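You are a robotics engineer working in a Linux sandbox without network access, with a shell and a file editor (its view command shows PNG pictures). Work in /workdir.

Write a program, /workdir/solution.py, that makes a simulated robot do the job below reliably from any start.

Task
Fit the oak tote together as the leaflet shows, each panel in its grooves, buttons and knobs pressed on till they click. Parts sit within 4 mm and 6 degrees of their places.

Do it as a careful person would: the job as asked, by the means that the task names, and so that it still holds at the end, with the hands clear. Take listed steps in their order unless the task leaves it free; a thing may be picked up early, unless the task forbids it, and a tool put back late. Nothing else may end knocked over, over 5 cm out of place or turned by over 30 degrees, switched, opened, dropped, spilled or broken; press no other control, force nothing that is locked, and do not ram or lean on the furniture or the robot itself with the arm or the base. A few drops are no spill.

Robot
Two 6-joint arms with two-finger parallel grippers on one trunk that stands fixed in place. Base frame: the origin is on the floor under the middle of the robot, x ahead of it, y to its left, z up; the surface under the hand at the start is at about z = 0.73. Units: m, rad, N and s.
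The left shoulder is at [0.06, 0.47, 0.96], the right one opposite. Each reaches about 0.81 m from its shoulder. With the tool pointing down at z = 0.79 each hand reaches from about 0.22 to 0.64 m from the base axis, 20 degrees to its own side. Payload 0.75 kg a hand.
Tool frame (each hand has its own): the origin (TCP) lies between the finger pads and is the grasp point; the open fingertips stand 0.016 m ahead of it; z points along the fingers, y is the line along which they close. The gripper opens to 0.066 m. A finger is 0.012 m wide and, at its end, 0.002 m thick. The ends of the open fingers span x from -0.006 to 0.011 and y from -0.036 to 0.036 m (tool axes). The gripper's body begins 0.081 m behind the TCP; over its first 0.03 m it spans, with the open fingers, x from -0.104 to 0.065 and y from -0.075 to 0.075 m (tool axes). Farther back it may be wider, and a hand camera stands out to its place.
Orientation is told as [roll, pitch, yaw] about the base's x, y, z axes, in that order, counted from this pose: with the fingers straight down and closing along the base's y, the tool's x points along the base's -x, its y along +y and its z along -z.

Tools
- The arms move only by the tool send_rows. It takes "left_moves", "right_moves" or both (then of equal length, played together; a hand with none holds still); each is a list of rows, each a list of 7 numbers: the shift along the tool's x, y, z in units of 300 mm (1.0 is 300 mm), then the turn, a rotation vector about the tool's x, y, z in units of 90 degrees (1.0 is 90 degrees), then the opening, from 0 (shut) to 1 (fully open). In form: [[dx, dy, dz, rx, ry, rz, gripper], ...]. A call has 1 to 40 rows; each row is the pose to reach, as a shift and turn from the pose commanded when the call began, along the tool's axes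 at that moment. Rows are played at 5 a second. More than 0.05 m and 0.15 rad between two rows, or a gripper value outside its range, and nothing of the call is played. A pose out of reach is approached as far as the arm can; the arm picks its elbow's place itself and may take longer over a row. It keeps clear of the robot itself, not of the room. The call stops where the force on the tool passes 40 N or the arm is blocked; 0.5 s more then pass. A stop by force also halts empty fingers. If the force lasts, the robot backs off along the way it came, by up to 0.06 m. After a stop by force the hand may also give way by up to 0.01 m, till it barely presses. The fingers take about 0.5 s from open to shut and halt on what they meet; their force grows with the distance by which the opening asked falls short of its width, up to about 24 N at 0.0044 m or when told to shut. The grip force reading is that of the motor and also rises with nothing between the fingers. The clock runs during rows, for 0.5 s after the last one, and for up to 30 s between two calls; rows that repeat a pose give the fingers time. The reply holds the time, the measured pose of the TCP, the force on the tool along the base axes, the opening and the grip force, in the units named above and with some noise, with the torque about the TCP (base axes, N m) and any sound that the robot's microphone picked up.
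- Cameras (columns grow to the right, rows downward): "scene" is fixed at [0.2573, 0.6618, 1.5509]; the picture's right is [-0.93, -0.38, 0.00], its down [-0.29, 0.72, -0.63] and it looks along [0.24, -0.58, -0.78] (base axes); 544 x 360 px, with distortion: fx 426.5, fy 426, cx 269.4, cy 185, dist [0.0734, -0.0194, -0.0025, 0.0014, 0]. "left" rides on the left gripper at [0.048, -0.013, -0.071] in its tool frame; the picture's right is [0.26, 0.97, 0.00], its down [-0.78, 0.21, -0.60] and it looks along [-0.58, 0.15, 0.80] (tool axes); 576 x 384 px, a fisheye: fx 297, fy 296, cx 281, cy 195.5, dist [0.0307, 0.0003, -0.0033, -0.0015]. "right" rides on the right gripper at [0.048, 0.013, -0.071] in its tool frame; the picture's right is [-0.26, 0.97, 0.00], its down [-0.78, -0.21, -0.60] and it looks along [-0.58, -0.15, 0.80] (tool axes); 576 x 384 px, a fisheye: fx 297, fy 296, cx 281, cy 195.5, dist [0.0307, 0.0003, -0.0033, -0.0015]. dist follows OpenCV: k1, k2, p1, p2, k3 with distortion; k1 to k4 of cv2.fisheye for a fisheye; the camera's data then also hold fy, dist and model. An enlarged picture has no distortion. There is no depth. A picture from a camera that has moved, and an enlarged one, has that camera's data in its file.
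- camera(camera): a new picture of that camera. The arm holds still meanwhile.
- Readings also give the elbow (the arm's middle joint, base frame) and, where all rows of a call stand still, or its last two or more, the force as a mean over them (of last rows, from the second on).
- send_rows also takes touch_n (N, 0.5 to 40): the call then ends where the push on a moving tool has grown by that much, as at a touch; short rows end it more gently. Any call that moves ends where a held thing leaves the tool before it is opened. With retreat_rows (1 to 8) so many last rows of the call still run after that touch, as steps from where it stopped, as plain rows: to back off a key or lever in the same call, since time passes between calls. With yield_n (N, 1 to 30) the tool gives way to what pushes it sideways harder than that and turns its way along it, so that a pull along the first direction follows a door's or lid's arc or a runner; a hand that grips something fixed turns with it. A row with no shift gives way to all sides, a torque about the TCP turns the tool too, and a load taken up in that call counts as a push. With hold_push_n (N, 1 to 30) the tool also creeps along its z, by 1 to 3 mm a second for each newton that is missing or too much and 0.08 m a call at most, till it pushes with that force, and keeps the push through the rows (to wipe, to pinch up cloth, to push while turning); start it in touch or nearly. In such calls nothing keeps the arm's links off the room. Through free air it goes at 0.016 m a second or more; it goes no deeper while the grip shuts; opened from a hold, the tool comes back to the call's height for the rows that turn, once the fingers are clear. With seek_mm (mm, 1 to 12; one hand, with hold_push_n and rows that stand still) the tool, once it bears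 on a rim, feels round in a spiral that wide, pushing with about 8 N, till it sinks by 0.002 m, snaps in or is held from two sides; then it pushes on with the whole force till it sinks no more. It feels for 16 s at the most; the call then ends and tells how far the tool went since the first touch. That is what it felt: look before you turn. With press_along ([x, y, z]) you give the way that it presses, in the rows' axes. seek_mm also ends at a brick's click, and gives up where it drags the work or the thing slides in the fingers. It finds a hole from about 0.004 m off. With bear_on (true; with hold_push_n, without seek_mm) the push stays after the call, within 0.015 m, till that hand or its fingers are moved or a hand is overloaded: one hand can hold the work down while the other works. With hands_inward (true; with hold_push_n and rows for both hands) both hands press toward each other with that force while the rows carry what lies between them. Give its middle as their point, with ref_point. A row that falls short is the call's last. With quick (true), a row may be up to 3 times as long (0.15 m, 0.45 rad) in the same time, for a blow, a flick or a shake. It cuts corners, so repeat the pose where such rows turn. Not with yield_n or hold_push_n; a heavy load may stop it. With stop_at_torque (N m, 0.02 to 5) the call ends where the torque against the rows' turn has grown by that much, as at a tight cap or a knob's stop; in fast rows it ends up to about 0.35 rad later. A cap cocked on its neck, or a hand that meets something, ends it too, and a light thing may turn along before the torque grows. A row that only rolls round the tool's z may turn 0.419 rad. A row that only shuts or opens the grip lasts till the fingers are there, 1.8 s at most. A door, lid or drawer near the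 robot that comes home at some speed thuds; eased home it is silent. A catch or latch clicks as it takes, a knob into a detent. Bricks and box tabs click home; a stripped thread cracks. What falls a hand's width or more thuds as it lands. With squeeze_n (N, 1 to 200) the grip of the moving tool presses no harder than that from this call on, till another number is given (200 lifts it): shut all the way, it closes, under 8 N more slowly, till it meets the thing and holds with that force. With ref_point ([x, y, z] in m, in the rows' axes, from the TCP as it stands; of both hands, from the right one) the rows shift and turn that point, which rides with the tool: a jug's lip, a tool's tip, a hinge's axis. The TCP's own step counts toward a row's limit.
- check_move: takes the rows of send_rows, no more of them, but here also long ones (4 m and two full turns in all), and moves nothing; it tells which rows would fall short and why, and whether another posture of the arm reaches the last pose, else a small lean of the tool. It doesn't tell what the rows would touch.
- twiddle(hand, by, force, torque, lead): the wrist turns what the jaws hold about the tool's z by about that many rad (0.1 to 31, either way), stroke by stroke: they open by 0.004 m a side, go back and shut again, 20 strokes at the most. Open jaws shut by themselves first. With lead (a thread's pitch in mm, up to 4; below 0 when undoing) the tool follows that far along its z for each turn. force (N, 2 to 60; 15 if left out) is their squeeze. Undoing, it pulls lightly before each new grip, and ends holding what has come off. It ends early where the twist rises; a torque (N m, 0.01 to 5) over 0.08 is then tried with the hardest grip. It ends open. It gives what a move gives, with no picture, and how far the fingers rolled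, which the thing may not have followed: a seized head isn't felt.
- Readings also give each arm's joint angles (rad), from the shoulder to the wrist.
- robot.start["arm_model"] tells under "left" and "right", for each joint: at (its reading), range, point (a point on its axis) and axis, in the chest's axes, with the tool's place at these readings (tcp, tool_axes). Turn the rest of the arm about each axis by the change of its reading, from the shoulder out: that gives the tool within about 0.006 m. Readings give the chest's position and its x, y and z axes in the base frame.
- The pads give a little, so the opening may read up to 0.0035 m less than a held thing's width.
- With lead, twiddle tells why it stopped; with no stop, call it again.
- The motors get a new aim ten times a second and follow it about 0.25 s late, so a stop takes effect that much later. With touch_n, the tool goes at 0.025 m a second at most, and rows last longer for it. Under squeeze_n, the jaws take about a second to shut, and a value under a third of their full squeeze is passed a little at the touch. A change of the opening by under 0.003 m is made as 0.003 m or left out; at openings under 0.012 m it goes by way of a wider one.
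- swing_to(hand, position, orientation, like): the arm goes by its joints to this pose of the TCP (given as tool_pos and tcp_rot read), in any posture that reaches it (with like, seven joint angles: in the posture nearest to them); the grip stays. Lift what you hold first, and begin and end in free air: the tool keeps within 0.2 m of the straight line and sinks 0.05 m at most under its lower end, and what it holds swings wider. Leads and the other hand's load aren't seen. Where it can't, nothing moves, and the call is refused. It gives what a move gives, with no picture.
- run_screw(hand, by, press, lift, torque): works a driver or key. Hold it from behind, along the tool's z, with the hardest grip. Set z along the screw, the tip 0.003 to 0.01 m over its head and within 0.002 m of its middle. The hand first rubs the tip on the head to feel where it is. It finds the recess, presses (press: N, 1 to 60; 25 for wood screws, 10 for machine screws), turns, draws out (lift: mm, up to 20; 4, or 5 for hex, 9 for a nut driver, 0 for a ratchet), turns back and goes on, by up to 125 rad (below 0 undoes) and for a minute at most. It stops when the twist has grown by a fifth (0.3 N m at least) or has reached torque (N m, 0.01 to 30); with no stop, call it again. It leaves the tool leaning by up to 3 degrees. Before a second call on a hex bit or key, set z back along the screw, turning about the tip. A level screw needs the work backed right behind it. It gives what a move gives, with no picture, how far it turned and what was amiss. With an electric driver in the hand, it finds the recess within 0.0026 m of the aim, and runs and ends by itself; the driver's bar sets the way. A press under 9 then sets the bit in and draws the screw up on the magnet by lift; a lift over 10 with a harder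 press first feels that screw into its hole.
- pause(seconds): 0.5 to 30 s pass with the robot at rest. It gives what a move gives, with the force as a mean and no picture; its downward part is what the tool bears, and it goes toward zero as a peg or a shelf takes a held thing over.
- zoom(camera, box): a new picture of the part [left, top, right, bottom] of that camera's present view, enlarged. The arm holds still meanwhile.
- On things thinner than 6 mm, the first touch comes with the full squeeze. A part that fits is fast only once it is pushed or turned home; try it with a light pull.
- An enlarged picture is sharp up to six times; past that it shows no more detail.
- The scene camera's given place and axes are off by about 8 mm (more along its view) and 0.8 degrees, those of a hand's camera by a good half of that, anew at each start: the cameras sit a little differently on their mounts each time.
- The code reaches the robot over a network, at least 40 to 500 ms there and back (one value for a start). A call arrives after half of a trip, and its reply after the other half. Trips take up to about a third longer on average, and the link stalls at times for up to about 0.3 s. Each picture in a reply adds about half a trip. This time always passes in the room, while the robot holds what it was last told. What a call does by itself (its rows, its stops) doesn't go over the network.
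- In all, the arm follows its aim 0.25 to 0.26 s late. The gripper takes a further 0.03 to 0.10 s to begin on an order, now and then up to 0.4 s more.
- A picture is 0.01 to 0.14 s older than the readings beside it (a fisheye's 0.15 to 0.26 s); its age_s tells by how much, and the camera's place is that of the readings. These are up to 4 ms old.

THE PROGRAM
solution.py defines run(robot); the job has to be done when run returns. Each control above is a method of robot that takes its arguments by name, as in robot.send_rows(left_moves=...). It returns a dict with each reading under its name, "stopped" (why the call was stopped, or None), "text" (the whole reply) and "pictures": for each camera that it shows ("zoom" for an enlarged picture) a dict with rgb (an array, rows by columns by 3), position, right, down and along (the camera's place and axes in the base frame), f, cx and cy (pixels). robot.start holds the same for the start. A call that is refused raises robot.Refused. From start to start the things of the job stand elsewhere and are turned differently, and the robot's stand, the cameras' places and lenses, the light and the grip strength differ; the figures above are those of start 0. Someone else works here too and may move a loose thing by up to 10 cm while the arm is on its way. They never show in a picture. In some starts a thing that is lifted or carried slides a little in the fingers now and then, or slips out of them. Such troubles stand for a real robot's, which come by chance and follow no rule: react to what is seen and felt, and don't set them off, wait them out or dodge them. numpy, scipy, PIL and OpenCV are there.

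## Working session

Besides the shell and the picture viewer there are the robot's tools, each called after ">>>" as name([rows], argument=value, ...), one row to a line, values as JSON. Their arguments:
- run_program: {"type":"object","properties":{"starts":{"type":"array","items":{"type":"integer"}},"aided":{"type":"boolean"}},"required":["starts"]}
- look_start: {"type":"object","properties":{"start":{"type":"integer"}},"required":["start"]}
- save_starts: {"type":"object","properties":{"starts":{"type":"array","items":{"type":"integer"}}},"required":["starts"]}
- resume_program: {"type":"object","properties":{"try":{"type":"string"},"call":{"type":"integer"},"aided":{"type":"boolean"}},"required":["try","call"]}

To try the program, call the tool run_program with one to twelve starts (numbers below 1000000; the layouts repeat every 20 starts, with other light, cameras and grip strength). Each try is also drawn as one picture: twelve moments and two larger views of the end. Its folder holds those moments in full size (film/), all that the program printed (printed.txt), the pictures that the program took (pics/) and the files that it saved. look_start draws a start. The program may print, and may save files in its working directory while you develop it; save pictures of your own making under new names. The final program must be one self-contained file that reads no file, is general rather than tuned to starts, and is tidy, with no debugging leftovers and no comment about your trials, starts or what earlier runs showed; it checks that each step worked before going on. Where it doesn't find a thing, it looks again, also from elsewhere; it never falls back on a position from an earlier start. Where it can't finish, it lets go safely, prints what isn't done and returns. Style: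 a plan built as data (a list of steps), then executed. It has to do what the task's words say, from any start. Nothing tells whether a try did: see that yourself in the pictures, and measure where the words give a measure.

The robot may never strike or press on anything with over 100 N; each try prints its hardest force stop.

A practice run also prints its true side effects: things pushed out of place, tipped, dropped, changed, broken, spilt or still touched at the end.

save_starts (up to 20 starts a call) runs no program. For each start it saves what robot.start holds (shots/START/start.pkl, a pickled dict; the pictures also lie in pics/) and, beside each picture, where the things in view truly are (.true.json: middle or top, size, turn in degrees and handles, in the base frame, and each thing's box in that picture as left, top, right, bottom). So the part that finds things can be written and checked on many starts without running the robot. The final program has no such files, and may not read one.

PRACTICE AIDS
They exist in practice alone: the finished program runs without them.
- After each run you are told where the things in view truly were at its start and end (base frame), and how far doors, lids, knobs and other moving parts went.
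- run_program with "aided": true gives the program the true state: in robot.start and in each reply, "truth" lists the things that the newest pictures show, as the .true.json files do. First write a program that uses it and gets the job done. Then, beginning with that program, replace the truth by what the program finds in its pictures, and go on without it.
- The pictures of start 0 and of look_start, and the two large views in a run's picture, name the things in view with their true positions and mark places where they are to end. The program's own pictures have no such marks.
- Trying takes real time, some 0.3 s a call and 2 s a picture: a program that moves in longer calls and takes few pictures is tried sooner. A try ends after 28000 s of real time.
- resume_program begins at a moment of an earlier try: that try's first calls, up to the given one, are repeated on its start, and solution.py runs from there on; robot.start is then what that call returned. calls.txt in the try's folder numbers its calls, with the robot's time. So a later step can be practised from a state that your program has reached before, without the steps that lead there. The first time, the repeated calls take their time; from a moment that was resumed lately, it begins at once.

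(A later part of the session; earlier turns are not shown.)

```bash
cd /workdir && cat src/c_fit.py src/e_arm.py
```

```text
# --------------------------------------------------------------------------------------
# Shapes, and fitting their edges to pictures
# --------------------------------------------------------------------------------------
class Shape:
    """Edges to be seen, convex pieces that hide what lies behind them, and boxes to keep clear of."""

    def __init__(self, spacing):
        self.spacing = spacing
        self.P, self.D, self.id = np.zeros((0, 3)), np.zeros((0, 3)), np.zeros(0, int)
        self.cores = np.zeros((0, 2, 3))
        self.hulls, self.skins = [], []
        self.bulk = Boxes()
        self.extent = np.zeros((0, 3))

    def add(self, P, D, ids):
        self.P, self.D = np.vstack([self.P, P]), np.vstack([self.D, D])
        self.id = np.r_[self.id, self.id.max(initial=-1) + 1 + ids]
        return self

    def line(self, a, b):
        a, b = np.array(a, float), np.array(b, float)
        n = max(3, int(norm(b - a) / self.spacing))
        return self.add(a + np.outer((np.arange(n) + 1) / (n + 1), b - a), np.tile(unit(b - a), (n, 1)),
                        np.zeros(n, int))

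    def loop(self, corners, z):
        for a, b in zip(corners, corners[1:] + corners[:1]):
            self.line((*a, z), (*b, z))
        return self

    def prism(self, corners, z0, z1):
        for c in corners:
            self.line((*c, z0), (*c, z1))
        return self.loop(corners, z0).loop(corners, z1)

    def ring(self, x, y, z, r):
        n = max(16, int(6.3 * r / self.spacing))
        a = np.arange(n) * 2 * math.pi / n
        return self.add(np.column_stack([x + r * np.cos(a), y + r * np.sin(a), np.full(n, z)]),
                        np.column_stack([-np.sin(a), np.cos(a), 0 * a]), np.arange(n) * 4 // n)

    def hull(self, points):
        planes = ConvexHull(points).equations
        self.hulls.append(planes[np.unique(np.round(planes, 4), axis=0, return_index=True)[1]])
        self.extent = np.vstack([self.extent, points])
        return self

    def lathe(self, profile):
        """A convex body of revolution about the z axis, from (radius, height) pairs."""
        a = np.arange(48) * math.pi / 24
        skin = np.array([[r * math.cos(t), r * math.sin(t), z] for r, z in profile for t in a])
        self.skins.append(skin)
        return self.hull(skin[::4])

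    def core(self, lo, hi):
        self.cores = np.vstack([self.cores, [[lo, hi]]])
        self.extent = np.vstack([self.extent, list(itertools.product(*zip(lo, hi)))])
        return self

    def fill(self, lo, hi):
        self.bulk += Boxes.between([lo, hi])
        return self

    def block(self, lo, hi):
        corners = [(lo[0], lo[1]), (hi[0], lo[1]), (hi[0], hi[1]), (lo[0], hi[1])]
        return self.prism(corners, lo[2], hi[2]).core(lo, hi).fill(lo, hi)

    def edges(self, eye):
        """Points, directions and line numbers of the edges as seen from `eye` (shape's frame)."""
        parts = [(self.P, self.D, self.id)]
        for k, skin in enumerate(self.skins):
            view = axes_from(skin.mean(0) - eye, unit([0.31, 0.57, 0.76]))
            flat = (skin - eye) @ view
            rim = skin[cv2.convexHull((1000 * flat[:, :2] / flat[:, 2:]).astype(np.float32), returnPoints=False)[:, 0]]
            rim = np.vstack([rim, rim[:1]])
            steps = np.diff(rim, axis=0)
            run = np.r_[0, np.cumsum(np.linalg.norm((steps @ view)[:, :2], axis=1))]
            n = max(24, int(run[-1] / self.spacing))
            at = (np.arange(n) + 0.5) / n * run[-1]
            P = np.column_stack([np.interp(at, run, rim[:, i]) for i in range(3)])
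            D = unit(steps[np.searchsorted(run, at) - 1] @ view * [1, 1, 0]) @ view.T
            parts.append((P, D, 500 + 10 * k + np.arange(n) * 8 // n))
        return [np.concatenate(x) for x in zip(*parts)]


def square(x, y, hx, hy=None):
    hy = hx if hy is None else hy
    return [(x - hx, y - hy), (x + hx, y - hy), (x + hx, y + hy), (x - hx, y + hy)]


def hidden(eye, pts, solids, slack=0.4 * MM):
    """Which points are hidden from the eye by these (shape, pose) pairs."""
    out = np.zeros(len(pts), bool)
    for shape, T in solids:
        Ti = inv(T)
        o = apply(Ti, eye)
        d = apply(Ti, pts) - o
        d[np.abs(d) < 1e-9] = 1e-9
        if len(shape.cores):
            t0 = (shape.cores[:, 0] + slack - o)[:, None] / d
            t1 = (shape.cores[:, 1] - slack - o)[:, None] / d
            enter, leave = np.minimum(t0, t1).max(2), np.maximum(t0, t1).min(2)
            out |= ((enter < leave) & (enter < 1) & (leave > 0)).any(0)
        for planes in shape.hulls:
            rate = d @ planes[:, :3].T
            t = -(planes[:, :3] @ o + planes[:, 3] + slack) / np.where(np.abs(rate) < 1e-12, 1e-12, rate)
            enter, leave = np.where(rate < 0, t, -1).max(1), np.where(rate < 0, 9, t).min(1)
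            out |= (enter < leave) & (enter < 1) & (leave > 0)
    return out


def in_view(pic, solids):
    """The solids that may show in the picture."""
    Ti, out = inv(pic.T), []
    for shape, T in solids:
        if len(shape.extent):
            C = apply(Ti @ T, shape.extent)
            uv = pic.pixels(C)
            if (C[:, 2] > 0).any() and (uv.max(0) > 0).all() and (uv.min(0) < (pic.w, pic.h)).all():
                out.append((shape, T))
    return out


def sample(image, uv):
    flat = uv.reshape(len(uv), -1, 2).astype(np.float32)
    out = cv2.remap(image, flat, None, cv2.INTER_LINEAR, borderMode=cv2.BORDER_REPLICATE)
    return out.reshape(uv.shape[:-1] + image.shape[2:])


def edge_points(pic, movers, solids, limit):
    """Visible edge points of the movers: place, pixel, normal in the picture, line number."""
    eye = pic.T[:3, 3]
    parts = []
    for k, (shape, T) in enumerate(movers):
        P, D, ids = shape.edges(apply(inv(T), eye))
        parts.append((apply(T, P), D @ T[:3, :3].T, ids + 1000 * k))
    P, D, ids = (np.concatenate(x) for x in zip(*parts))
    C = apply(inv(pic.T), P)
    uv = pic.pixels(C)
    step = pic.project(P + D * 1e-4) - uv
    size = np.linalg.norm(step, axis=1) * np.linalg.norm(C, axis=1) / pic.f[0] / 1e-4
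    keep = np.flatnonzero((C[:, 2] > 0.015) & pic.inside(uv, 5) & (size > 0.2))
    cells = np.floor(uv[keep] / 3).astype(int) @ [1, 1000] + ids[keep] * 1000000
    keep = keep[np.sort(np.unique(cells, return_index=True)[1])]
    keep = keep[~hidden(eye, P[keep], movers)]
    keep = keep[~hidden(eye, P[keep], solids + [(s, pic.T @ T) for s, T in pic.screens])]
    if len(keep) > limit:
        keep = keep[np.linspace(0, len(keep) - 1, limit).astype(int)]
    tangent = unit(step[keep])
    return P[keep], uv[keep], np.column_stack([-tangent[:, 1], tangent[:, 0]]), ids[keep]


def edge_candidates(pic, uv, normal, reach, most=5):
    """For each point, the offsets along its normal at which an edge crosses, and their strengths."""
    across = np.arange(-reach - 2, reach + 3, dtype=float)
    tangent = np.column_stack([normal[:, 1], -normal[:, 0]])
    grid = (uv[:, None, None] + normal[:, None, None] * across[None, :, None, None]
            + tangent[:, None, None] * np.array([-2.0, 0.0, 2.0])[None, None, :, None])
    strip = sample(pic.tone(), grid)
    line = strip.mean(2)
    g = np.linalg.norm(line[:, 2:] - line[:, :-2], axis=-1) / 2
    sideways = np.linalg.norm(strip[:, 2:-2, 2] - strip[:, 2:-2, 0], axis=-1) / 4
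    slope = g * np.exp(line[:, 1:-1, 0])
    a, b, c, g = slope[:, :-2], slope[:, 1:-1], slope[:, 2:], g[:, 1:-1]
    strength = g ** 2 / (g ** 2 + 0.02 ** 2) * g / (g + 0.02) * g ** 2 / (g ** 2 + 1.5 * sideways ** 2 + 1e-9)
    strength *= (b > a) & (b >= c)
    offset = across[2:-2] + np.clip(0.5 * (a - c) / np.minimum(a - 2 * b + c, -1e-9), -0.5, 0.5)
    best = np.argsort(-strength, axis=1)[:, :most]
    return np.take_along_axis(offset, best, 1), np.take_along_axis(strength, best, 1)


def measure(views, movers, pivot, cov, limit, least):
    """For the visible edge points: how a motion shifts them, and where edges were found beside them."""
    rows = []
    for pic, solids in views:
        P, uv, normal, ids = edge_points(pic, movers, solids, limit)
        if len(P) < 4:
            continue
        slope = np.stack([np.sum((pic.project(P + e * 1e-5) - uv) * normal, 1) for e in np.eye(3)], 1) / 1e-5
        J = np.hstack([slope, np.cross(P - pivot, slope)])
        reach = int(np.clip(2.5 * np.percentile(np.sqrt(np.sum(J @ cov * J, 1)), 90), least, 45))
        offset, strength = edge_candidates(pic, uv, normal, reach, 3 + reach // 6)
        pad = ((0, 0), (0, 10 - offset.shape[1]))
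        rows.append((J, np.pad(offset, pad), np.pad(strength, pad), ids + 100000 * len(rows)))
    if not rows:
        return None
    J, offset, strength, ids = (np.concatenate(x) for x in zip(*rows))
    used = strength.any(0)
    return (J, offset[:, used], strength[:, used], ids) if used.any() else None


def climb(J, offset, strength, weight, starts, widths, pull):
    """Moves many guesses at once uphill on the edge agreement; `pull` is the prior's whitened mean."""
    x = starts.astype(np.float32)
    J, offset, strength = (v.astype(np.float32) for v in (J, offset, strength))
    JJ = (J[:, :, None] * J[:, None, :]).reshape(len(J), 36)
    for width in widths:
        r = offset[None] - (x @ J.T)[..., None]
        w = strength * np.exp(np.maximum(-0.5 / width ** 2 * r * r, -20))
        total = w.sum(2)
        k = weight / (total + 0.15) / width ** 2
        H = ((k * total) @ JJ).reshape(-1, 6, 6).astype(float) + np.eye(6)
        x = (x + np.linalg.solve(H, ((k * (w * r).sum(2)) @ J - (x - pull))[..., None])[..., 0]).astype(np.float32)
    r = offset[None] - (x @ J.T)[..., None]
    agree = (strength * np.exp(np.maximum(-0.5 / widths[-1] ** 2 * r * r, -20))).max(2)
    return x, H, agree


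class Fit:
    """Finds the rigid motion that lays the movers' edges on those in the pictures.

    `cov` is the covariance of that motion (shift, then turn about `pivot`, in base axes).
    `score` is the share of the edges that were found, `support` their amount, `info` the inverse covariance."""

    def __init__(self, pics, movers, solids, pivot, cov, guesses=60, limit=260):
        self.pivot = pivot = np.array(pivot, float)
        self.motion, self.twist, self.info, self.cov = np.eye(4), np.zeros(6), np.zeros((6, 6)), cov
        self.score = self.support = self.surprise = 0.0
        views = [(pic, in_view(pic, solids)) for pic in pics]
        values, vectors = np.linalg.eigh(cov)
        root = vectors * np.sqrt(np.maximum(values, 1e-14))
        total = np.zeros(6)
        for stage in range(3):
            now = twist(total, pivot)
            data = measure(views, [(s, now @ T) for s, T in movers], pivot + total[:3],
                           cov * (1, 0.01, 0)[stage], limit * (1, 2, 2)[stage], (4, 5, 3)[stage])
            if data is None:
                return
            J, offset, strength, ids = data
            _, index, counts = np.unique(ids, return_inverse=True, return_counts=True)
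            weight = (1 / np.sqrt(counts[index])).astype(np.float32)
            J, pull = J @ root, np.linalg.solve(root, -total)
            starts, widths = np.zeros((1, 6)), (1.5, 1.2, 1.0, 1.0) if stage == 1 else (1.0, 0.8, 0.8, 0.8)
            if stage == 0:
                starts = np.random.default_rng(0).normal(size=(guesses, 6)) * np.linspace(0, 1.2, guesses)[:, None]
                widths = np.geomspace(np.clip(0.35 * np.median(np.linalg.norm(J, axis=1)), 1.5, 6), 1.1, 9)
            x, H, agree = climb(J, offset, strength, weight, starts, widths, pull)
            best = int(np.argmax(agree @ weight - 0.25 * np.sum((x - pull) ** 2, 1)))
            step = root @ x[best]
            total = np.r_[total[:3] + step[:3], rotvec(rot(step[3:]) @ rot(total[3:]))]
        unroot = np.linalg.inv(root)
        self.motion, self.twist = twist(total, pivot), total
        self.info = unroot.T @ (H[best] - np.eye(6)) @ unroot
        self.cov = root @ np.linalg.inv(H[best]) @ root.T
        self.support = float(agree[best] @ weight)
        self.score, self.surprise = self.support / float(weight.sum()), norm(unroot @ total)


class Belief:
    """A joint Gaussian over named small motions about one pivot, narrowed picture by picture."""

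    def __init__(self, pivot, priors):
        self.pivot, self.names = pivot, list(priors)
        self.mean, self.cov = np.zeros(6 * len(priors)), block_diag(*priors.values())

    def sum_of(self, names):
        return np.kron([[float(name in names) for name in self.names]], np.eye(6))

    def motion(self, *names):
        return twist(self.sum_of(names) @ self.mean, self.pivot)

    def doubt(self, *names):
        return self.sum_of(names) @ self.cov @ self.sum_of(names).T

    def observe(self, pic, movers, names, solids, least=0.3):
        """Fits the movers, which the named motions together displace, and takes a good fit in."""
        now = self.motion(*names)
        movers = [(shape, now @ T) for shape, T in movers]
        middle = np.mean([apply(T, shape.extent.mean(0)) for shape, T in movers], 0)
        blur = spread((0.1, 0.1, 0.8), 0.15, axes_from(middle - pic.T[:3, 3], pic.T[:3, 1]))
        before = self.doubt(*names) + carried(blur, middle, self.pivot)
        found = Fit([pic], movers, solids, self.pivot, before)
        if found.score > least and found.support > 3:
            gain = self.cov @ self.sum_of(names).T @ np.linalg.inv(before)
            self.mean = self.mean + gain @ found.twist
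            self.cov = self.cov + gain @ (found.cov - before) @ gain.T
        return found


# --------------------------------------------------------------------------------------
# One arm: its calibration, its motions and its camera
# --------------------------------------------------------------------------------------
class Trouble(Exception):
    """A step did not go as planned."""


SAG = np.array([[0, -9, 5, 0, 0, 0], [0, 55, 0, 0, 50, 0]]) * 1e-3      # rad a joint gives: fixed, per metre of lever
STICK = np.array([[3, 6, 5.5, 4, 3.5, 4], [0, 11, 0, 0, 0, 0]]) * 1e-3   # rad it trails its command, likewise
HOVER = 2.2 * MM


def camera_mount(side):
    axes = np.array([[0.256 * side, -0.7755, -0.577], [0.9667, 0.206 * side, 0.152 * side], [0, -0.5967, 0.8025]])
    return pose(nearest_rotation(axes), (0.0483, -0.0128 * side, -0.0712))


class Arm:
    """Postures q are joint readings; poses are where the tool truly is, as far as the calibration knows."""

    def __init__(self, robot, name):
        self.robot, self.name, self.side = robot, name, 1 if name == "left" else -1
        self.chain = Chain(robot.start["arm_model"][name], np.array(robot.start["chest position"]))
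        self.errors = np.zeros(12)
        self.told_mount = self.mount = camera_mount(self.side)
        self.lens = Picture(robot.start["pictures"][name])
        self.opening = FULL_GAP
        self.held, self.hold = None, None
        self.note(robot.start)
        self.rest()

    def note(self, reply):
        self.reply = reply
        turn = Rotation.from_euler("xyz", reply[self.name + "_tcp_rot"]).as_matrix() @ TOOL_DOWN
        self.q = self.chain.solve(pose(turn, reply[self.name + "_tool_pos"]))
        self.gap = reply[self.name + "_finger_gap"]

    def rest(self):
        """Takes the present posture as the wanted one, after a call that ended on its own terms."""
        self.want, self.drive, self.trim = self.q, np.zeros(6), np.zeros(6)
        self.aim = self.command(self.q)

    def command(self, q):
        """The pose to ask for so that the joints, with their sag and friction, come to rest at q."""
        lever = -self.chain.jacobian(q)[2]
        stick = STICK[0] + STICK[1] * np.abs(lever)
        return self.chain.tool(q + self.trim - SAG[0] - SAG[1] * lever + stick * self.drive)

    def footing(self):
        return twist(self.errors[:6], self.chain.shoulder)

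    def tool(self, q=None):
        return self.footing() @ self.chain.tool((self.q if q is None else q) + self.errors[6:])

    def posture(self, T):
        return self.chain.solve(inv(self.footing()) @ T) - self.errors[6:]

    def room(self, T):
        return self.chain.room(self.posture(T))

    def boxes(self, q, gap=None, load=True):
        fore, tool, _ = self.chain.frames(q + self.errors[6:])
        hand = hand_boxes(max(self.gap, self.opening) if gap is None else gap)
        if load and self.held:
            hand += self.held.shape.bulk.at(self.hold)
        return hand.at(self.footing() @ tool) + FOREARM.bulk.at(self.footing() @ fore)

    def solids(self, q):
        """The hand and forearm, as things that hide others."""
        fore, tool, _ = self.chain.frames(q + self.errors[6:])
        fore, tool = self.footing() @ fore, self.footing() @ tool
        return [(BODY, tool), (FOREARM, fore)] + [(FINGERS[k], tool @ shift(y=(k - 0.5) * self.gap)) for k in (0, 1)]

    def send(self, aims, **options):
        """Plays commanded poses, one a row, and tells why the call was stopped, if it was."""
        steps = inv(self.aim) @ np.array(aims)
        rows = np.column_stack([steps[:, :3, 3] / 0.3, rotvec(steps) / (math.pi / 2),
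                                np.full(len(steps), self.opening / FULL_GAP)])
        self.note(self.robot.send_rows(**{self.name + "_moves": rows.tolist()}, **options))
        self.aim = aims[-1]
        if self.held:
            self.held.T = self.tool() @ self.hold
        if self.reply["stopped"] or "hold_push_n" in options:
            self.rest()
        return self.reply["stopped"]

    def follow(self, path, pace=0.035, learn=0.5, **options):
        """Runs through the postures with a soft start and a softer end; `pace` is the longest row."""
        path = np.vstack([self.want, path])
        T = self.chain.tool(path)
        lengths = np.maximum(np.linalg.norm(np.diff(T[:, :3, 3], axis=0), axis=1), 0.3 * turn_between(T[1:], T[:-1]))
        run = np.r_[0, np.cumsum(np.maximum(lengths, 0.25 * np.abs(np.diff(path, axis=0)).max(1)) + 1e-9)]
        done, aims = 0.0, []
        while done < run[-1]:
            done = min(run[-1], done + min(pace, 6 * MM + done, 0.45 * (run[-1] - done) + 0.6 * MM))
            q = np.array([np.interp(done, run, path[:, j]) for j in range(6)])
            self.drive = np.clip(self.drive + (q - self.want) / 2e-3, -1, 1)
            self.want = q
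            aims.append(self.command(q))
        aims.append(aims[-1])
        for part in np.array_split(np.array(aims), -(-len(aims) // 40)):
            if self.send(part, **options):
                return self.reply["stopped"]
        self.trim += learn * (self.want - self.q)
        return None

    def straight(self, *poses):
        """Postures along straight lines from the wanted pose through the given ones."""
        out, last = [], self.tool(self.want)
        for T in poses:
            n = 1 + int(max(norm(T[:3, 3] - last[:3, 3]) / 0.008, turn_between(T, last) / 0.04))
            out += [blend(last, T, (k + 1) / n) for k in range(n)]
            last = T
        return self.posture(np.array(out))

    def slide(self, *poses, pace=0.012, **options):
        path = self.straight(*poses)
        if self.chain.room(path).min() < -0.12 or np.abs(np.diff(np.vstack([self.want, path]), axis=0)).max() > 0.6:
            raise Trouble(f"the {self.name} hand cannot go straight there")
        return self.follow(path, pace, **options)

    def steps_to(self, T, point):
        """Joint steps that bring a point of the tool to its place at T, without and with the turn, and the rates."""
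        tool = self.tool()
        here = apply(tool, point)
        J = lever_to(tool[:3, 3], here) @ self.chain.jacobian(self.q + self.errors[6:])
        miss = np.r_[apply(T, point) - here, rotvec(T @ inv(tool))]
        return np.r_[np.linalg.solve(J[:3, :3], miss[:3]), 0, 0, 0], np.linalg.solve(J, miss), J

    def edge_in(self, T, point, tolerance, turn):
        """Works the joints against their friction till the shoulder alone would lower a point of the tool to its
        place at T. `tolerance` is a matrix that scales a level miss to the miss allowed."""
        push, ramp = np.zeros(6), np.zeros(6)
        for attempt in range(16):
            step, full, J = self.steps_to(T, point)
            rates = J[:2, [0, 2]] - np.outer(J[:2, 1], J[2, [0, 2]]) / J[2, 1]
            misses = tolerance @ rates * step[[0, 2]] / (1 + (attempt / 12) ** 2)
            height = -step[1] * J[2, 1] - step[2] * J[2, 2]
            turned = turn_between(T, self.tool()) > turn * (1 + attempt / 5)
            if height < -1.5 * MM or not turned and norm(misses.sum(1)) < 1 and 0.6 * MM < height < 4 * MM:
                return
            step = full if turned else step
            step[1] += HOVER / J[2, 1]
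            size = np.linalg.norm(misses, axis=0)
            on = np.r_[size[0] > 0.5, not 0.9 * MM < height < 3.6 * MM, size[1] > 0.5, np.abs(step[3:]) > 0.4 * turn]
            ramp = np.where(np.sign(step) * on == push, ramp + 0.25, 0)
            push = np.sign(step) * on
            self.drive, self.want = push * (0.7 + ramp), self.q + step * on
            if self.send([self.command(self.want)] * 2):
                return

    def plunge(self, T, point, depth):
        """Lowers a point of the tool by the shoulder alone, gently; tells how far below its place at T it got."""
        start, rate = self.q, self.steps_to(T, point)[2][2, 1]
        sunk = lambda: apply(T, point)[2] - apply(self.tool(), point)[2]
        way, self.drive = depth - sunk(), np.eye(6)[1]
        for extra in (0, 3 * MM, 6 * MM):
            shares = (1, 1) if extra else (0.25, 0.5, 0.75, 1, 1)
            if self.send([self.command(start - self.drive * s * (way + extra) / rate) for s in shares]):
                break
            if sunk() > depth - MM:
                break
        self.want = self.q
        return sunk()

    def grip(self, opening, rows=4, **options):
        self.opening = float(np.clip(opening, 0, FULL_GAP))
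        return self.send([self.aim] * rows, **options)

    def picture(self, points=None, margin=0.01):
        """A whole picture, or an enlarged one that takes in the points with a margin about them."""
        if points is None:
            data = self.robot.camera(camera=self.name)["pictures"][self.name]
        else:
            P = apply(inv(self.tool() @ self.mount), np.reshape(points, (-1, 3)))
            depth = np.maximum(P[:, 2:], 0.5 * np.linalg.norm(P, axis=1, keepdims=True))
            lo, hi = ((P[:, :2] - margin) / depth).min(0), ((P[:, :2] + margin) / depth).max(0)
            (u, v), half = (lo + hi) / 2, min((hi - lo).max() / 2, 1.1)
            ends = self.lens.pixels([[u - half, v, 1], [u + half, v, 1]])
            left = int(np.clip(ends[0, 0], 0, self.lens.w - 100))
            right = int(np.clip(ends[1, 0], left + 100, self.lens.w))
            row = int(np.clip(ends[:, 1].mean(), 12, self.lens.h - 12))
            data = self.robot.zoom(camera=self.name, box=[left, row - 10, right, row + 10])["pictures"]["zoom"]
        pic = Picture(data)
        pic.arm, pic.gap, pic.q = self, self.gap, self.chain.solve(pic.told @ inv(self.told_mount))
        self.correct(pic)
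        if self.held:
            self.held.T = self.tool(pic.q) @ self.hold
        return pic

    def correct(self, pic):
        pic.T = self.tool(pic.q) @ self.mount
        pic.screens = [(FINGERS[k], inv(self.mount) @ shift(y=(k - 0.5) * pic.gap)) for k in (0, 1)]

    def find_mount(self, pics):
        """Finds where the camera sits on the hand from the fingers' edges in its pictures."""
        for pic in pics:
            pic.T, pic.screens = self.told_mount, []
        found = Fit(pics, [(finger_edges(pics[0].gap), np.eye(4))], [], self.told_mount[:3, 3], spread(3.5, 0.5), 200)
        self.mount = inv(found.motion) @ self.told_mount
        for pic in pics:
            self.correct(pic)
        return found


class Calibration:
    """Finds both arms' errors and the base board's place from sightings of the board."""

    def __init__(self, arms, base):
        self.arms, self.base, self.sightings = arms, base, []

    def add(self, pic, found, seen):
        tcp = pic.arm.tool(pic.q)[:3, 3]
        cov = carried(np.linalg.inv(found.info + np.linalg.inv(spread(50, 10))), found.pivot, tcp) + spread(0.25, 0.06)
        self.sightings.append((pic.arm, pic.q, inv(pic.T) @ seen, np.linalg.inv(cov)))

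    def solve(self, rounds=1):
        deviations = np.r_[[6 * MM] * 3, 0.4 * DEG, 0.4 * DEG, 0.2 * DEG, [0.7 * DEG] * 3, 2 * DEG, 2.5 * DEG, 4 * DEG]
        prior = np.r_[deviations, deviations, 1, 1, 1, 1] ** -2.0
        for _ in range(rounds):
            H, g = np.diag(prior), -prior * np.r_[self.arms[0].errors, self.arms[1].errors, np.zeros(4)]
            for arm, q, seen, info in self.sightings:
                tool, k = arm.tool(q), 12 * self.arms.index(arm)
                r = untwist(tool @ arm.mount @ seen @ inv(self.base.T), tool[:3, 3])
                J = np.zeros((6, 28))
                J[:, k:k + 6] = lever_to(arm.chain.shoulder, tool[:3, 3])
                J[:, k + 6:k + 12] = arm.chain.jacobian(q + arm.errors[6:])
                J[:, 24:] = -lever_to(self.base.T[:3, 3], tool[:3, 3])[:, [0, 1, 2, 5]]
                W = J.T @ info / (1 + r @ info @ r / 30) ** (0.5 if rounds > 1 else 1)
                H += W @ J
                g -= W @ r
            step = np.linalg.solve(H, g)
            for k, arm in enumerate(self.arms):
                arm.errors = arm.errors + step[12 * k:12 * k + 12]
            self.base.T = upright(self.base.T[:3, 3] + step[24:27], yaw_of(self.base.T) + step[27])
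```

```bash
cd /workdir && cat src/f_room.py src/g_find.py src/h_plan.py
```

```text
# --------------------------------------------------------------------------------------
# The room: what stands where, and ways through it
# --------------------------------------------------------------------------------------
TABLE = 0.73
UP = EZ
NEVER = 1e3
PITCHED = 25 * DEG   # the angle between the fingers and the line of sight that passes just ahead of them


def looking(arm, target, distance, heading, tilt, roll=0.0):
    """Tool poses from which the camera sees the target between the fingers; `tilt` is counted from straight down."""
    sight = about(2, heading) @ about(1, -tilt) @ TOOL_DOWN @ about(2, roll)
    R = sight @ about(1, PITCHED)
    return pose(R, target - sight[:, :, 2] * distance[:, None] - R @ arm.mount[:3, 3])


class Room:
    def __init__(self, robot):
        self.arms = [Arm(robot, "left"), Arm(robot, "right")]
        self.things, self.mat = [], None
        self.furniture = Boxes.between([[(0.2, -1, 0), (1.2, 1, TABLE + 0.21)], [(0.66, -1, 0), (1.2, 1, 1.1)]])

    def other(self, arm):
        return self.arms[arm is self.arms[0]]

    def all(self, kind):
        return [thing for thing in self.things if thing.kind == kind]

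    def standing(self, without=()):
        return [thing for thing in self.things if thing not in without and all(thing is not a.held for a in self.arms)]

    def obstacles(self, arm=None, without=()):
        """All that `arm` must keep clear of; with no arm, all but the robot."""
        boxes = self.furniture
        for thing in self.standing(without):
            boxes += thing.shape.bulk.at(thing.T)
        if arm:
            other = self.other(arm)
            boxes += other.boxes(other.q, load=other.held not in without)
        return boxes

    def solids(self, arm, without=()):
        """All that may hide something from this arm's camera, but for its own fingers."""
        other = self.other(arm)
        return [thing.solid() for thing in self.things if thing not in without] + other.solids(other.q)

    def free_spots(self, thing):
        """Points on the mat, well apart, with room for the thing; those that both hands reach best come first."""
        (hx, hy, hz), reach = self.mat.half[0], np.abs(thing.shape.extent[:, :2]).max()
        grid = np.array(list(itertools.product(np.arange(-hx, hx, 0.012), np.arange(-hy, hy, 0.012), [hz])))
        points = apply(self.mat.T[0], grid[(np.abs(grid[:, :2]) < np.array([hx, hy]) - 0.012 - 0.6 * reach).all(1)])
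        others = sum((one.shape.bulk.at(one.T) for one in self.standing([thing])), Boxes())
        clear = Boxes.between([(0, 0, 0), (0, 0, 0.1)]).at(pose(None, points)).gap(others, reach + 0.05) - reach
        far = np.max([np.linalg.norm((points - arm.chain.shoulder)[:, :2], axis=1) for arm in self.arms], 0)
        spots = []
        for k in np.argsort(np.maximum(far, 0.57) - 2.5 * clear):
            if clear[k] > 0.012 and len(spots) < 10 and all(norm(points[k] - spot) > 0.035 for spot in spots):
                spots.append(points[k])
        return spots

    def raised(self, arm, q, height):
        """A posture with the hand that much higher, drawn in as far as its reach demands."""
        T = arm.tool(q)
        inward = unit((arm.chain.shoulder - T[:3, 3]) * (1, 1, 0))
        options = arm.posture(moved(T, UP * height + np.outer([0, 0.02, 0.04, 0.07, 0.1, 0.15], inward)))
        fit = (arm.chain.room(options) > 0) & (np.abs(options - q).max(1) < 1.5)
        return options[fit.argmax()] if fit.any() else q

    def route(self, arm, goal, margin=0.016):
        """Postures that lead to the goal with the margin kept, or as much of it as the ends allow."""
        start, obstacles = arm.want, self.obstacles(arm)
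        ends = arm.boxes(np.array([start, goal])).gap(obstacles)
        heights = (0.03, 0.07, 0.12, 0.18)
        firsts = [start] + [self.raised(arm, start, h) for h in heights]
        lasts = [goal] + [self.raised(arm, goal, h) for h in heights]
        ways = [np.array([start, a, b, goal]) for a in firsts for b in lasts]
        rng, middle = np.random.default_rng(0), self.raised(arm, (start + goal) / 2, 0.12)
        for _ in range(60):
            via = middle + rng.normal(size=6) * (0.3, 0.25, 0.25, 0.4, 0.3, 0.4)
            if arm.chain.room(via) > 0:
                ways.append(np.array([start, firsts[rng.integers(4)], via, lasts[rng.integers(4)], goal]))
        weights = np.array([0.6, 0.6, 0.45, 0.2, 0.25, 0.12])
        lengths = [np.linalg.norm(np.diff(way, axis=0) * weights, axis=1) for way in ways]
        best, best_lack = None, 1.0
        for k in np.argsort([part.sum() for part in lengths]):
            run = np.r_[0, np.cumsum(lengths[k] + 1e-9)]
            at = np.linspace(0, run[-1], 2 + int(run[-1] / 0.01))
            path = np.column_stack([np.interp(at, run, ways[k][:, j]) for j in range(6)])
            needed = np.minimum(margin, np.minimum(ends[0] + 0.2 * at, ends[1] + 0.2 * at[::-1]) - MM)
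            lack = (needed - arm.boxes(path).gap(obstacles, margin)).max()
            if lack < best_lack:
                best, best_lack = path, lack
            if lack <= 0:
                break
        if best_lack > 0.4 * margin:
            raise Trouble(f"no free way for the {arm.name} hand")
        return best

    def go(self, arm, T):
        if arm.room(T) < -0.05:
            raise Trouble(f"out of the {arm.name} hand's reach")
        stopped = arm.follow(self.route(arm, arm.posture(T)))
        if stopped:
            raise Trouble(f"the {arm.name} hand was stopped: {stopped}")

    def park(self, arm):
        T = pose(about(2, -0.3 * arm.side) @ TOOL_DOWN, (0.3, 0.47 * arm.side, 1.05))
        if norm(arm.tool()[:3, 3] - T[:3, 3]) > 0.03:
            self.go(arm, T)

    def make_way(self, arm, poses):
        """Sends the other arm home if it stands near where this one is going."""
        other = self.other(arm)
        if arm.boxes(arm.posture(np.array(poses))).gap(other.boxes(other.q), 0.06).min() < 0.05:
            self.park(other)

    def watch(self, arm, points, poses):
        """Puts this arm's camera where it sees the points from another side than the working hand, which will
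        pass through `poses`. Tells whether there is such a place."""
        worker, target = self.other(arm), np.mean(points, 0)
        grid = np.array(list(itertools.product((0.17, 0.22, 0.28, 0.35, 0.43), np.arange(-12, 12) * 15 * DEG,
                                               np.arange(25, 80, 10) * DEG)))
        T = np.concatenate([arm.tool(arm.want)[None], looking(arm, target, *grid.T)])
        q, cameras = arm.posture(T), T @ arm.mount
        rays, sight = target - cameras[:, :3, 3], T[:, :3, :3] @ about(1, -PITCHED)[:, 2]
        length, rays = np.linalg.norm(rays, axis=1), unit(rays)
        apart = unit(rays[:, :2]) @ unit((target - (worker.tool() @ worker.mount)[:3, 3])[:2])
        cost = 3 * apart ** 2 + (length / 0.25) ** 2 + 4 * (rays[:, 2] + 0.55) ** 2
        cost += 0.1 * np.sum((q - arm.want) ** 2, 1) + 0.7 * (np.arange(len(T)) > 0)
        cost[(arm.chain.room(q) < 0.08) | (np.sum(rays * sight, 1) < 0.97)] = NEVER
        order = np.argsort(cost)[:min(150, (cost < NEVER).sum())]
        passing = worker.boxes(worker.posture(np.array(poses)), FULL_GAP)
        obstacles = self.obstacles(arm) + Boxes(passing.T.reshape(-1, 4, 4), np.tile(passing.half, (len(poses), 1)))
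        solids, best = self.solids(arm), (NEVER, None)
        for k in order[arm.boxes(q[order]).gap(obstacles) > 0.028] if len(order) else ():
            if cost[k] < best[0]:
                best = min(best, (cost[k] + 6 * hidden(cameras[k, :3, 3], np.array(points), solids).mean(), k))
        if best[1]:
            self.go(arm, T[best[1]])
        return best[1] is not None

    def viewpoint(self, arm, target, distance, heading, tilt, roll=0.0):
        """The free tool pose nearest to the wish from which the camera looks at the target."""
        grid = np.array(list(itertools.product((0, 0.03, 0.06, 0.1, 0.15, 0.2), np.arange(-6, 7) * 15 * DEG,
                                               np.arange(-3, 6) * 10 * DEG)))
        T = looking(arm, target, *(grid + (distance, heading, tilt)).T, roll)
        q = arm.posture(T)
        cost = np.sum((grid / (0.06, 30 * DEG, 15 * DEG)) ** 2, 1)
        order = [k for k in np.argsort(cost) if arm.chain.room(q[k]) > 0.1]
        obstacles = self.obstacles(arm)
        for part in np.array_split(order, 1 + len(order) // 30):
            free = part[arm.boxes(q[part]).gap(obstacles) > 0.025] if len(part) else []
            if len(free):
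                return T[free[0]]
        return None


# --------------------------------------------------------------------------------------
# Finding the base board, and calibrating the arms on it
# --------------------------------------------------------------------------------------
def board_guesses(pic):
    """Places of the base board that fit the dark spots in a picture to its six holes."""
    z = TABLE + MAT + BOARD
    xy = np.stack(np.meshgrid(np.arange(0.2, 0.85, 1.5 * MM), np.arange(-0.6, 0.6, 1.5 * MM), indexing="ij"), -1)
    uv = pic.project(np.dstack([xy, np.full(xy.shape[:2], z)]))
    light = sample(pic.tone()[..., 0], uv)
    dark = cv2.blur(cv2.morphologyEx(light, cv2.MORPH_BLACKHAT, np.ones((13, 13), np.uint8)), (7, 7))
    peaks = (dark == cv2.dilate(dark, np.ones((15, 15), np.uint8))) & (dark > 0.25) & pic.inside(uv, 4)
    spots = (xy[peaks] @ (1, 1j))[np.argsort(-dark[peaks])[:40]]
    holes = np.array(HOLES) @ (1, 1j)
    guesses = []
    for a, b in itertools.permutations(spots, 2):
        if abs(abs(b - a) / PITCH - 1) < 0.1:
            for i, j in ((0, 1), (0, 3), (1, 4), (1, 2)):
                turn = (b - a) / (holes[j] - holes[i])
                centre = a - holes[i] * turn
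                misses = np.abs((centre + holes * turn)[:, None] - spots).min(1)
                guesses.append((np.maximum(1 - (misses / (12 * MM)) ** 2, 0).sum(), centre, turn))
    kept = []
    for votes, centre, turn in sorted(guesses, key=lambda g: -g[0]):
        if votes > 3.3 and len(kept) < 3 and all(abs(centre - T[:2, 3] @ (1, 1j)) > 0.03 for T in kept):
            kept.append(upright((centre.real, centre.imag, z), wrap(np.angle(turn), math.pi)))
    return kept


def sight_board(pic):
    """The fit of the base board in a picture from an uncalibrated camera, and its pose there."""
    fits = [(Fit([pic], [(SHAPES["base"], T)], [], T[:3, 3], spread((5, 5, 12), (2.5, 2.5, 2)), 200), T)
            for T in board_guesses(pic)]
    found, T = max(fits, key=lambda f: f[0].support, default=(None, None))
    return (found, found.motion @ T) if found and found.score > 0.4 and found.support > 18 else (None, None)


# --------------------------------------------------------------------------------------
# Choosing grasps: which hand picks a part up, whether it is passed on, and which hand fits it
# --------------------------------------------------------------------------------------
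PINCH = np.array([3, 0, 7]) * MM   # the middle of the pads' touch, in the tool's frame
STANDOFF = 45 * MM
PASSING, RESTING = 4.0, 6.0        # the costs of one handover and of setting a part down to take it anew
TILTS = (-45, -30, -15, 0, 15, 25, 35, 45, 55, 65, 90, 115, 140)


def grasp(point, heading, tilt, roll=0):
    R = about(0, roll * DEG) @ about(2, heading * DEG) @ about(1, -tilt * DEG) @ TOOL_DOWN
    return pose(R, np.array(point) * MM - R @ PINCH)


def backed(T, distance):
    return T @ shift(z=-distance)


def turns(count):
    return upright((0, 0, 0), np.arange(count) * 2 * math.pi / count)


class Handling:
    """The grasps of one kind of part, as tool poses in its frame, with what each costs when fitting the part."""

    def __init__(self, kind, grasps, slack, lift, alike, passable=True, stands=True):
        self.bulk, self.extent = SHAPES[kind].bulk, SHAPES[kind].extent
        self.slack, self.lift, self.alike, self.passable, self.stands = slack * MM, lift * MM, alike, passable, stands
        G, costs = (np.array(x) for x in zip(*grasps))
        fits = BODY.bulk.at(G).gap(self.bulk) > 6 * MM
        self.G, self.costs = G[fits], costs[fits]
        self.widest = max(self.width(one) for one in self.G)
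        self.opening = self.widest + 2 * self.slack
        self.table = None

    def width(self, G):
        return float(np.ptp(self.extent @ G[:3, 1]))

    def cost(self, G):
        """The cost of the listed grasp that is most like G."""
        return self.costs[np.argmin(np.linalg.norm(self.G[:, :3, 3] - G[:3, 3], axis=1) + 0.05 * turn_between(self.G, G))]

    def passes_from(self, G):
        """The cost of handing the part from grasp G over to each listed grasp."""
        if not self.passable:
            return np.full(len(self.G), NEVER)
        open_hand, shut_hand = hand_boxes(self.opening), hand_boxes(self.widest)
        gaps, some = np.zeros(len(self.G)), np.flatnonzero(self.G[:, :3, 2] @ G[:3, 2] < 0.5)
        coming = open_hand.at(np.array([backed(self.G[some], d) for d in (0, 0.02)]))
        leaving = open_hand.at(G) + open_hand.at(backed(G, 0.02))
        gaps[some] = np.minimum(coming.gap(shut_hand.at(G), 0.012).min(0), shut_hand.at(self.G[some]).gap(leaving, 0.012))
        return np.where(gaps > 4 * MM, PASSING + 3 * (1 - gaps / 0.012) ** 2, NEVER)

    def passes(self):
        if self.table is None:
            self.table = np.array([self.passes_from(G) for G in self.G])
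        return self.table


def post_grasps(heights):
    return [(grasp((0, 0, h), a, t), h / 60 + (abs(t - 25) / 40) ** 2 + (t < 0))
            for a in (0, 90, 180, 270) for t in TILTS for h in heights]


def cap_grasps(height):
    return [(grasp((0, 0, height), a, t), (abs(t - 15) / 35) ** 2)
            for a in range(0, 360, 15) for t in (-20, 0, 10, 20, 30, 40, 50)]


HANDLING = {
    "tall post": Handling("tall post", post_grasps((30, 65, 95, 122)), 10, 30, turns(2), stands=False),
    "corner post": Handling("corner post", post_grasps((14, 35, 55)), 10, 30, turns(1)),
    "panel": Handling("panel", [(grasp((x, 0, z), a, t), abs(x) / 40 + (abs(t - 15) / 40) ** 2 + (t < 0))
                                for a in (0, 180) for t in TILTS for x in (-28, -14, 0, 14, 28) for z in (-15, 16)],
                      9, 45, turns(2), stands=False),
    "bar": Handling("bar", [(grasp((x, 0, 0), a, t, roll), abs(x) / 30 + (abs(t - 15) / 40) ** 2 + (t < 0) + roll % 180 / 45)
                            for a in (0, 180) for t in TILTS[:-2] for x in (-58, -25, 0, 25, 58)
                            for roll in (0, 90, 180, 270)], 10, 25,
                    np.concatenate([turns(2), turns(2) @ pose(about(0, math.pi))])),
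    "button": Handling("button", cap_grasps(11.5), 9, 25, turns(24), False),
    "knob": Handling("knob", cap_grasps(15), 9, 25, turns(24), False),
}
MEETING_TURNS = pose(Rotation.random(900, random_state=0).as_matrix())
MEETING_POINTS = [(x, y, z) for x in (0.3, 0.38) for y in (-0.1, 0, 0.1) for z in (0.92, 0.99, 1.06)]


class Planner:
    def __init__(self, room):
        self.room = room

    def access(self, arm, thing, tools, rise, margin=2 * MM, spare=0.03):
        """Cost of working with the tool at each of these poses: coming in open, and going up by `rise` shut."""
        how, costs = HANDLING[thing.kind], np.full(len(tools), NEVER)
        q = arm.posture(np.array([tools, backed(tools, STANDOFF / 2), backed(tools, STANDOFF)]
                                 + [moved(tools, UP * rise * share) for share in (0.33, 0.67, 1)]))
        room = arm.chain.room(q).min(0)
        ok = (room > spare) & (np.ptp(q, axis=0).max(-1) < 0.9 + 3 * rise)
        if ok.any():
            obstacles = self.room.obstacles(without=[thing])
            gap = np.minimum(arm.boxes(q[:3, ok], how.opening, False).gap(obstacles, 0.012).min(0),
                             arm.boxes(q[3:, ok], how.widest, False).gap(obstacles, 0.012).min(0))
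            costs[ok] = np.where(gap > margin, (1 - gap / 0.012) ** 2 + 2 * np.maximum(1 - room[ok] / 0.3, 0) ** 2, NEVER)
        return costs

    def picks(self, arm, thing):
        how = HANDLING[thing.kind]
        return self.access(arm, thing, thing.T @ how.G, how.lift, 0.0)

    def fits(self, arm, thing, G, goal, rise):
        """For each grasp G, the cost of fitting the part at the goal in each of the ways in which it is alike."""
        tools = (goal @ HANDLING[thing.kind].alike)[:, None] @ G
        return self.access(arm, thing, tools.reshape(-1, 4, 4), rise).reshape(len(tools), -1)

    def values(self, thing, goal, rise):
        """For each arm and listed grasp, the cost of fitting the part directly, and the least cost by any way."""
        how, arms = HANDLING[thing.kind], self.room.arms
        direct = [self.fits(arm, thing, how.G, goal, rise).min(0) + how.costs for arm in arms]
        from_above = (how.G[:, 2, 2] < -0.55) & (np.abs(how.G[:, 2, 1]) < 0.1) & how.stands
        rested = np.where(from_above, RESTING + np.min(direct) + 1 + how.costs, NEVER)
        values = first = [np.minimum(costs, rested) for costs in direct]
        for _ in range(2 * how.passable):
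            values = [np.minimum(first[k], (how.passes() + values[1 - k]).min(1)) for k in (0, 1)]
        return dict(zip(arms, direct)), dict(zip(arms, values))

    def resting_place(self, giver, thing, direct):
        """The least cost and the pose for setting the held part down where a hand can take it to its place."""
        how, room, best = HANDLING[thing.kind], self.room, (NEVER, None)
        for spot in room.free_spots(thing)[:5] if how.stands else ():
            T = shift(*spot) @ turns(12) @ shift(z=-how.extent[:, 2].min())
            costs = self.access(giver, thing, T @ inv(giver.hold), how.lift, 6 * MM, 0.1)
            for k in np.argsort(costs)[:4]:
                for arm in room.arms if costs[k] < NEVER else ():
                    good = direct[arm] < NEVER
                    taking = self.access(arm, thing, T[k] @ how.G[good], how.lift, 6 * MM, 0.1) + direct[arm][good]
                    if RESTING + costs[k] + taking.min(initial=NEVER) < best[0]:
                        best = (RESTING + costs[k] + taking.min(), T[k])
        return best

    def meeting(self, giver, thing, given, taken):
        """The part's pose in the air at which the other hand can take it over, or None."""
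        taker, how = self.room.other(giver), HANDLING[thing.kind]
        middle = (given[:3, 3] + taken[:3, 3]) / 2
        T = np.concatenate([pose(MEETING_TURNS, p - MEETING_TURNS[:, :3, :3] @ middle) for p in MEETING_POINTS])
        cost, postures = 5 * T[:, 2, 3], []
        for arm, G in ((giver, given), (taker, taken)):
            q = arm.posture(np.array([T @ G, backed(T @ G, STANDOFF)]))
            room = arm.chain.room(q).min(0)
            cost += np.where((room > 0.12) & (np.abs(q[1] - q[0]).max(1) < 0.6), 0, NEVER)
            cost += 0.15 * (q[0, :, 3] ** 2 + q[0, :, 5] ** 2) + 3 * np.maximum(0.5 - room, 0)
            postures.append(q)
        order = np.argsort(cost)[:min(150, (cost < NEVER).sum())]
        if not len(order):
            return None
        obstacles = self.room.obstacles(without=[thing])
        boxes = [arm.boxes(q[:, order], how.opening, False) for arm, q in zip((giver, taker), postures)]
        gap = np.minimum(boxes[0].gap(obstacles).min(0), boxes[1].gap(obstacles).min(0))
        free = order[np.minimum(gap, how.bulk.at(T[order]).gap(obstacles)) > 0.028]
        return T[free[0]] if len(free) else None
```

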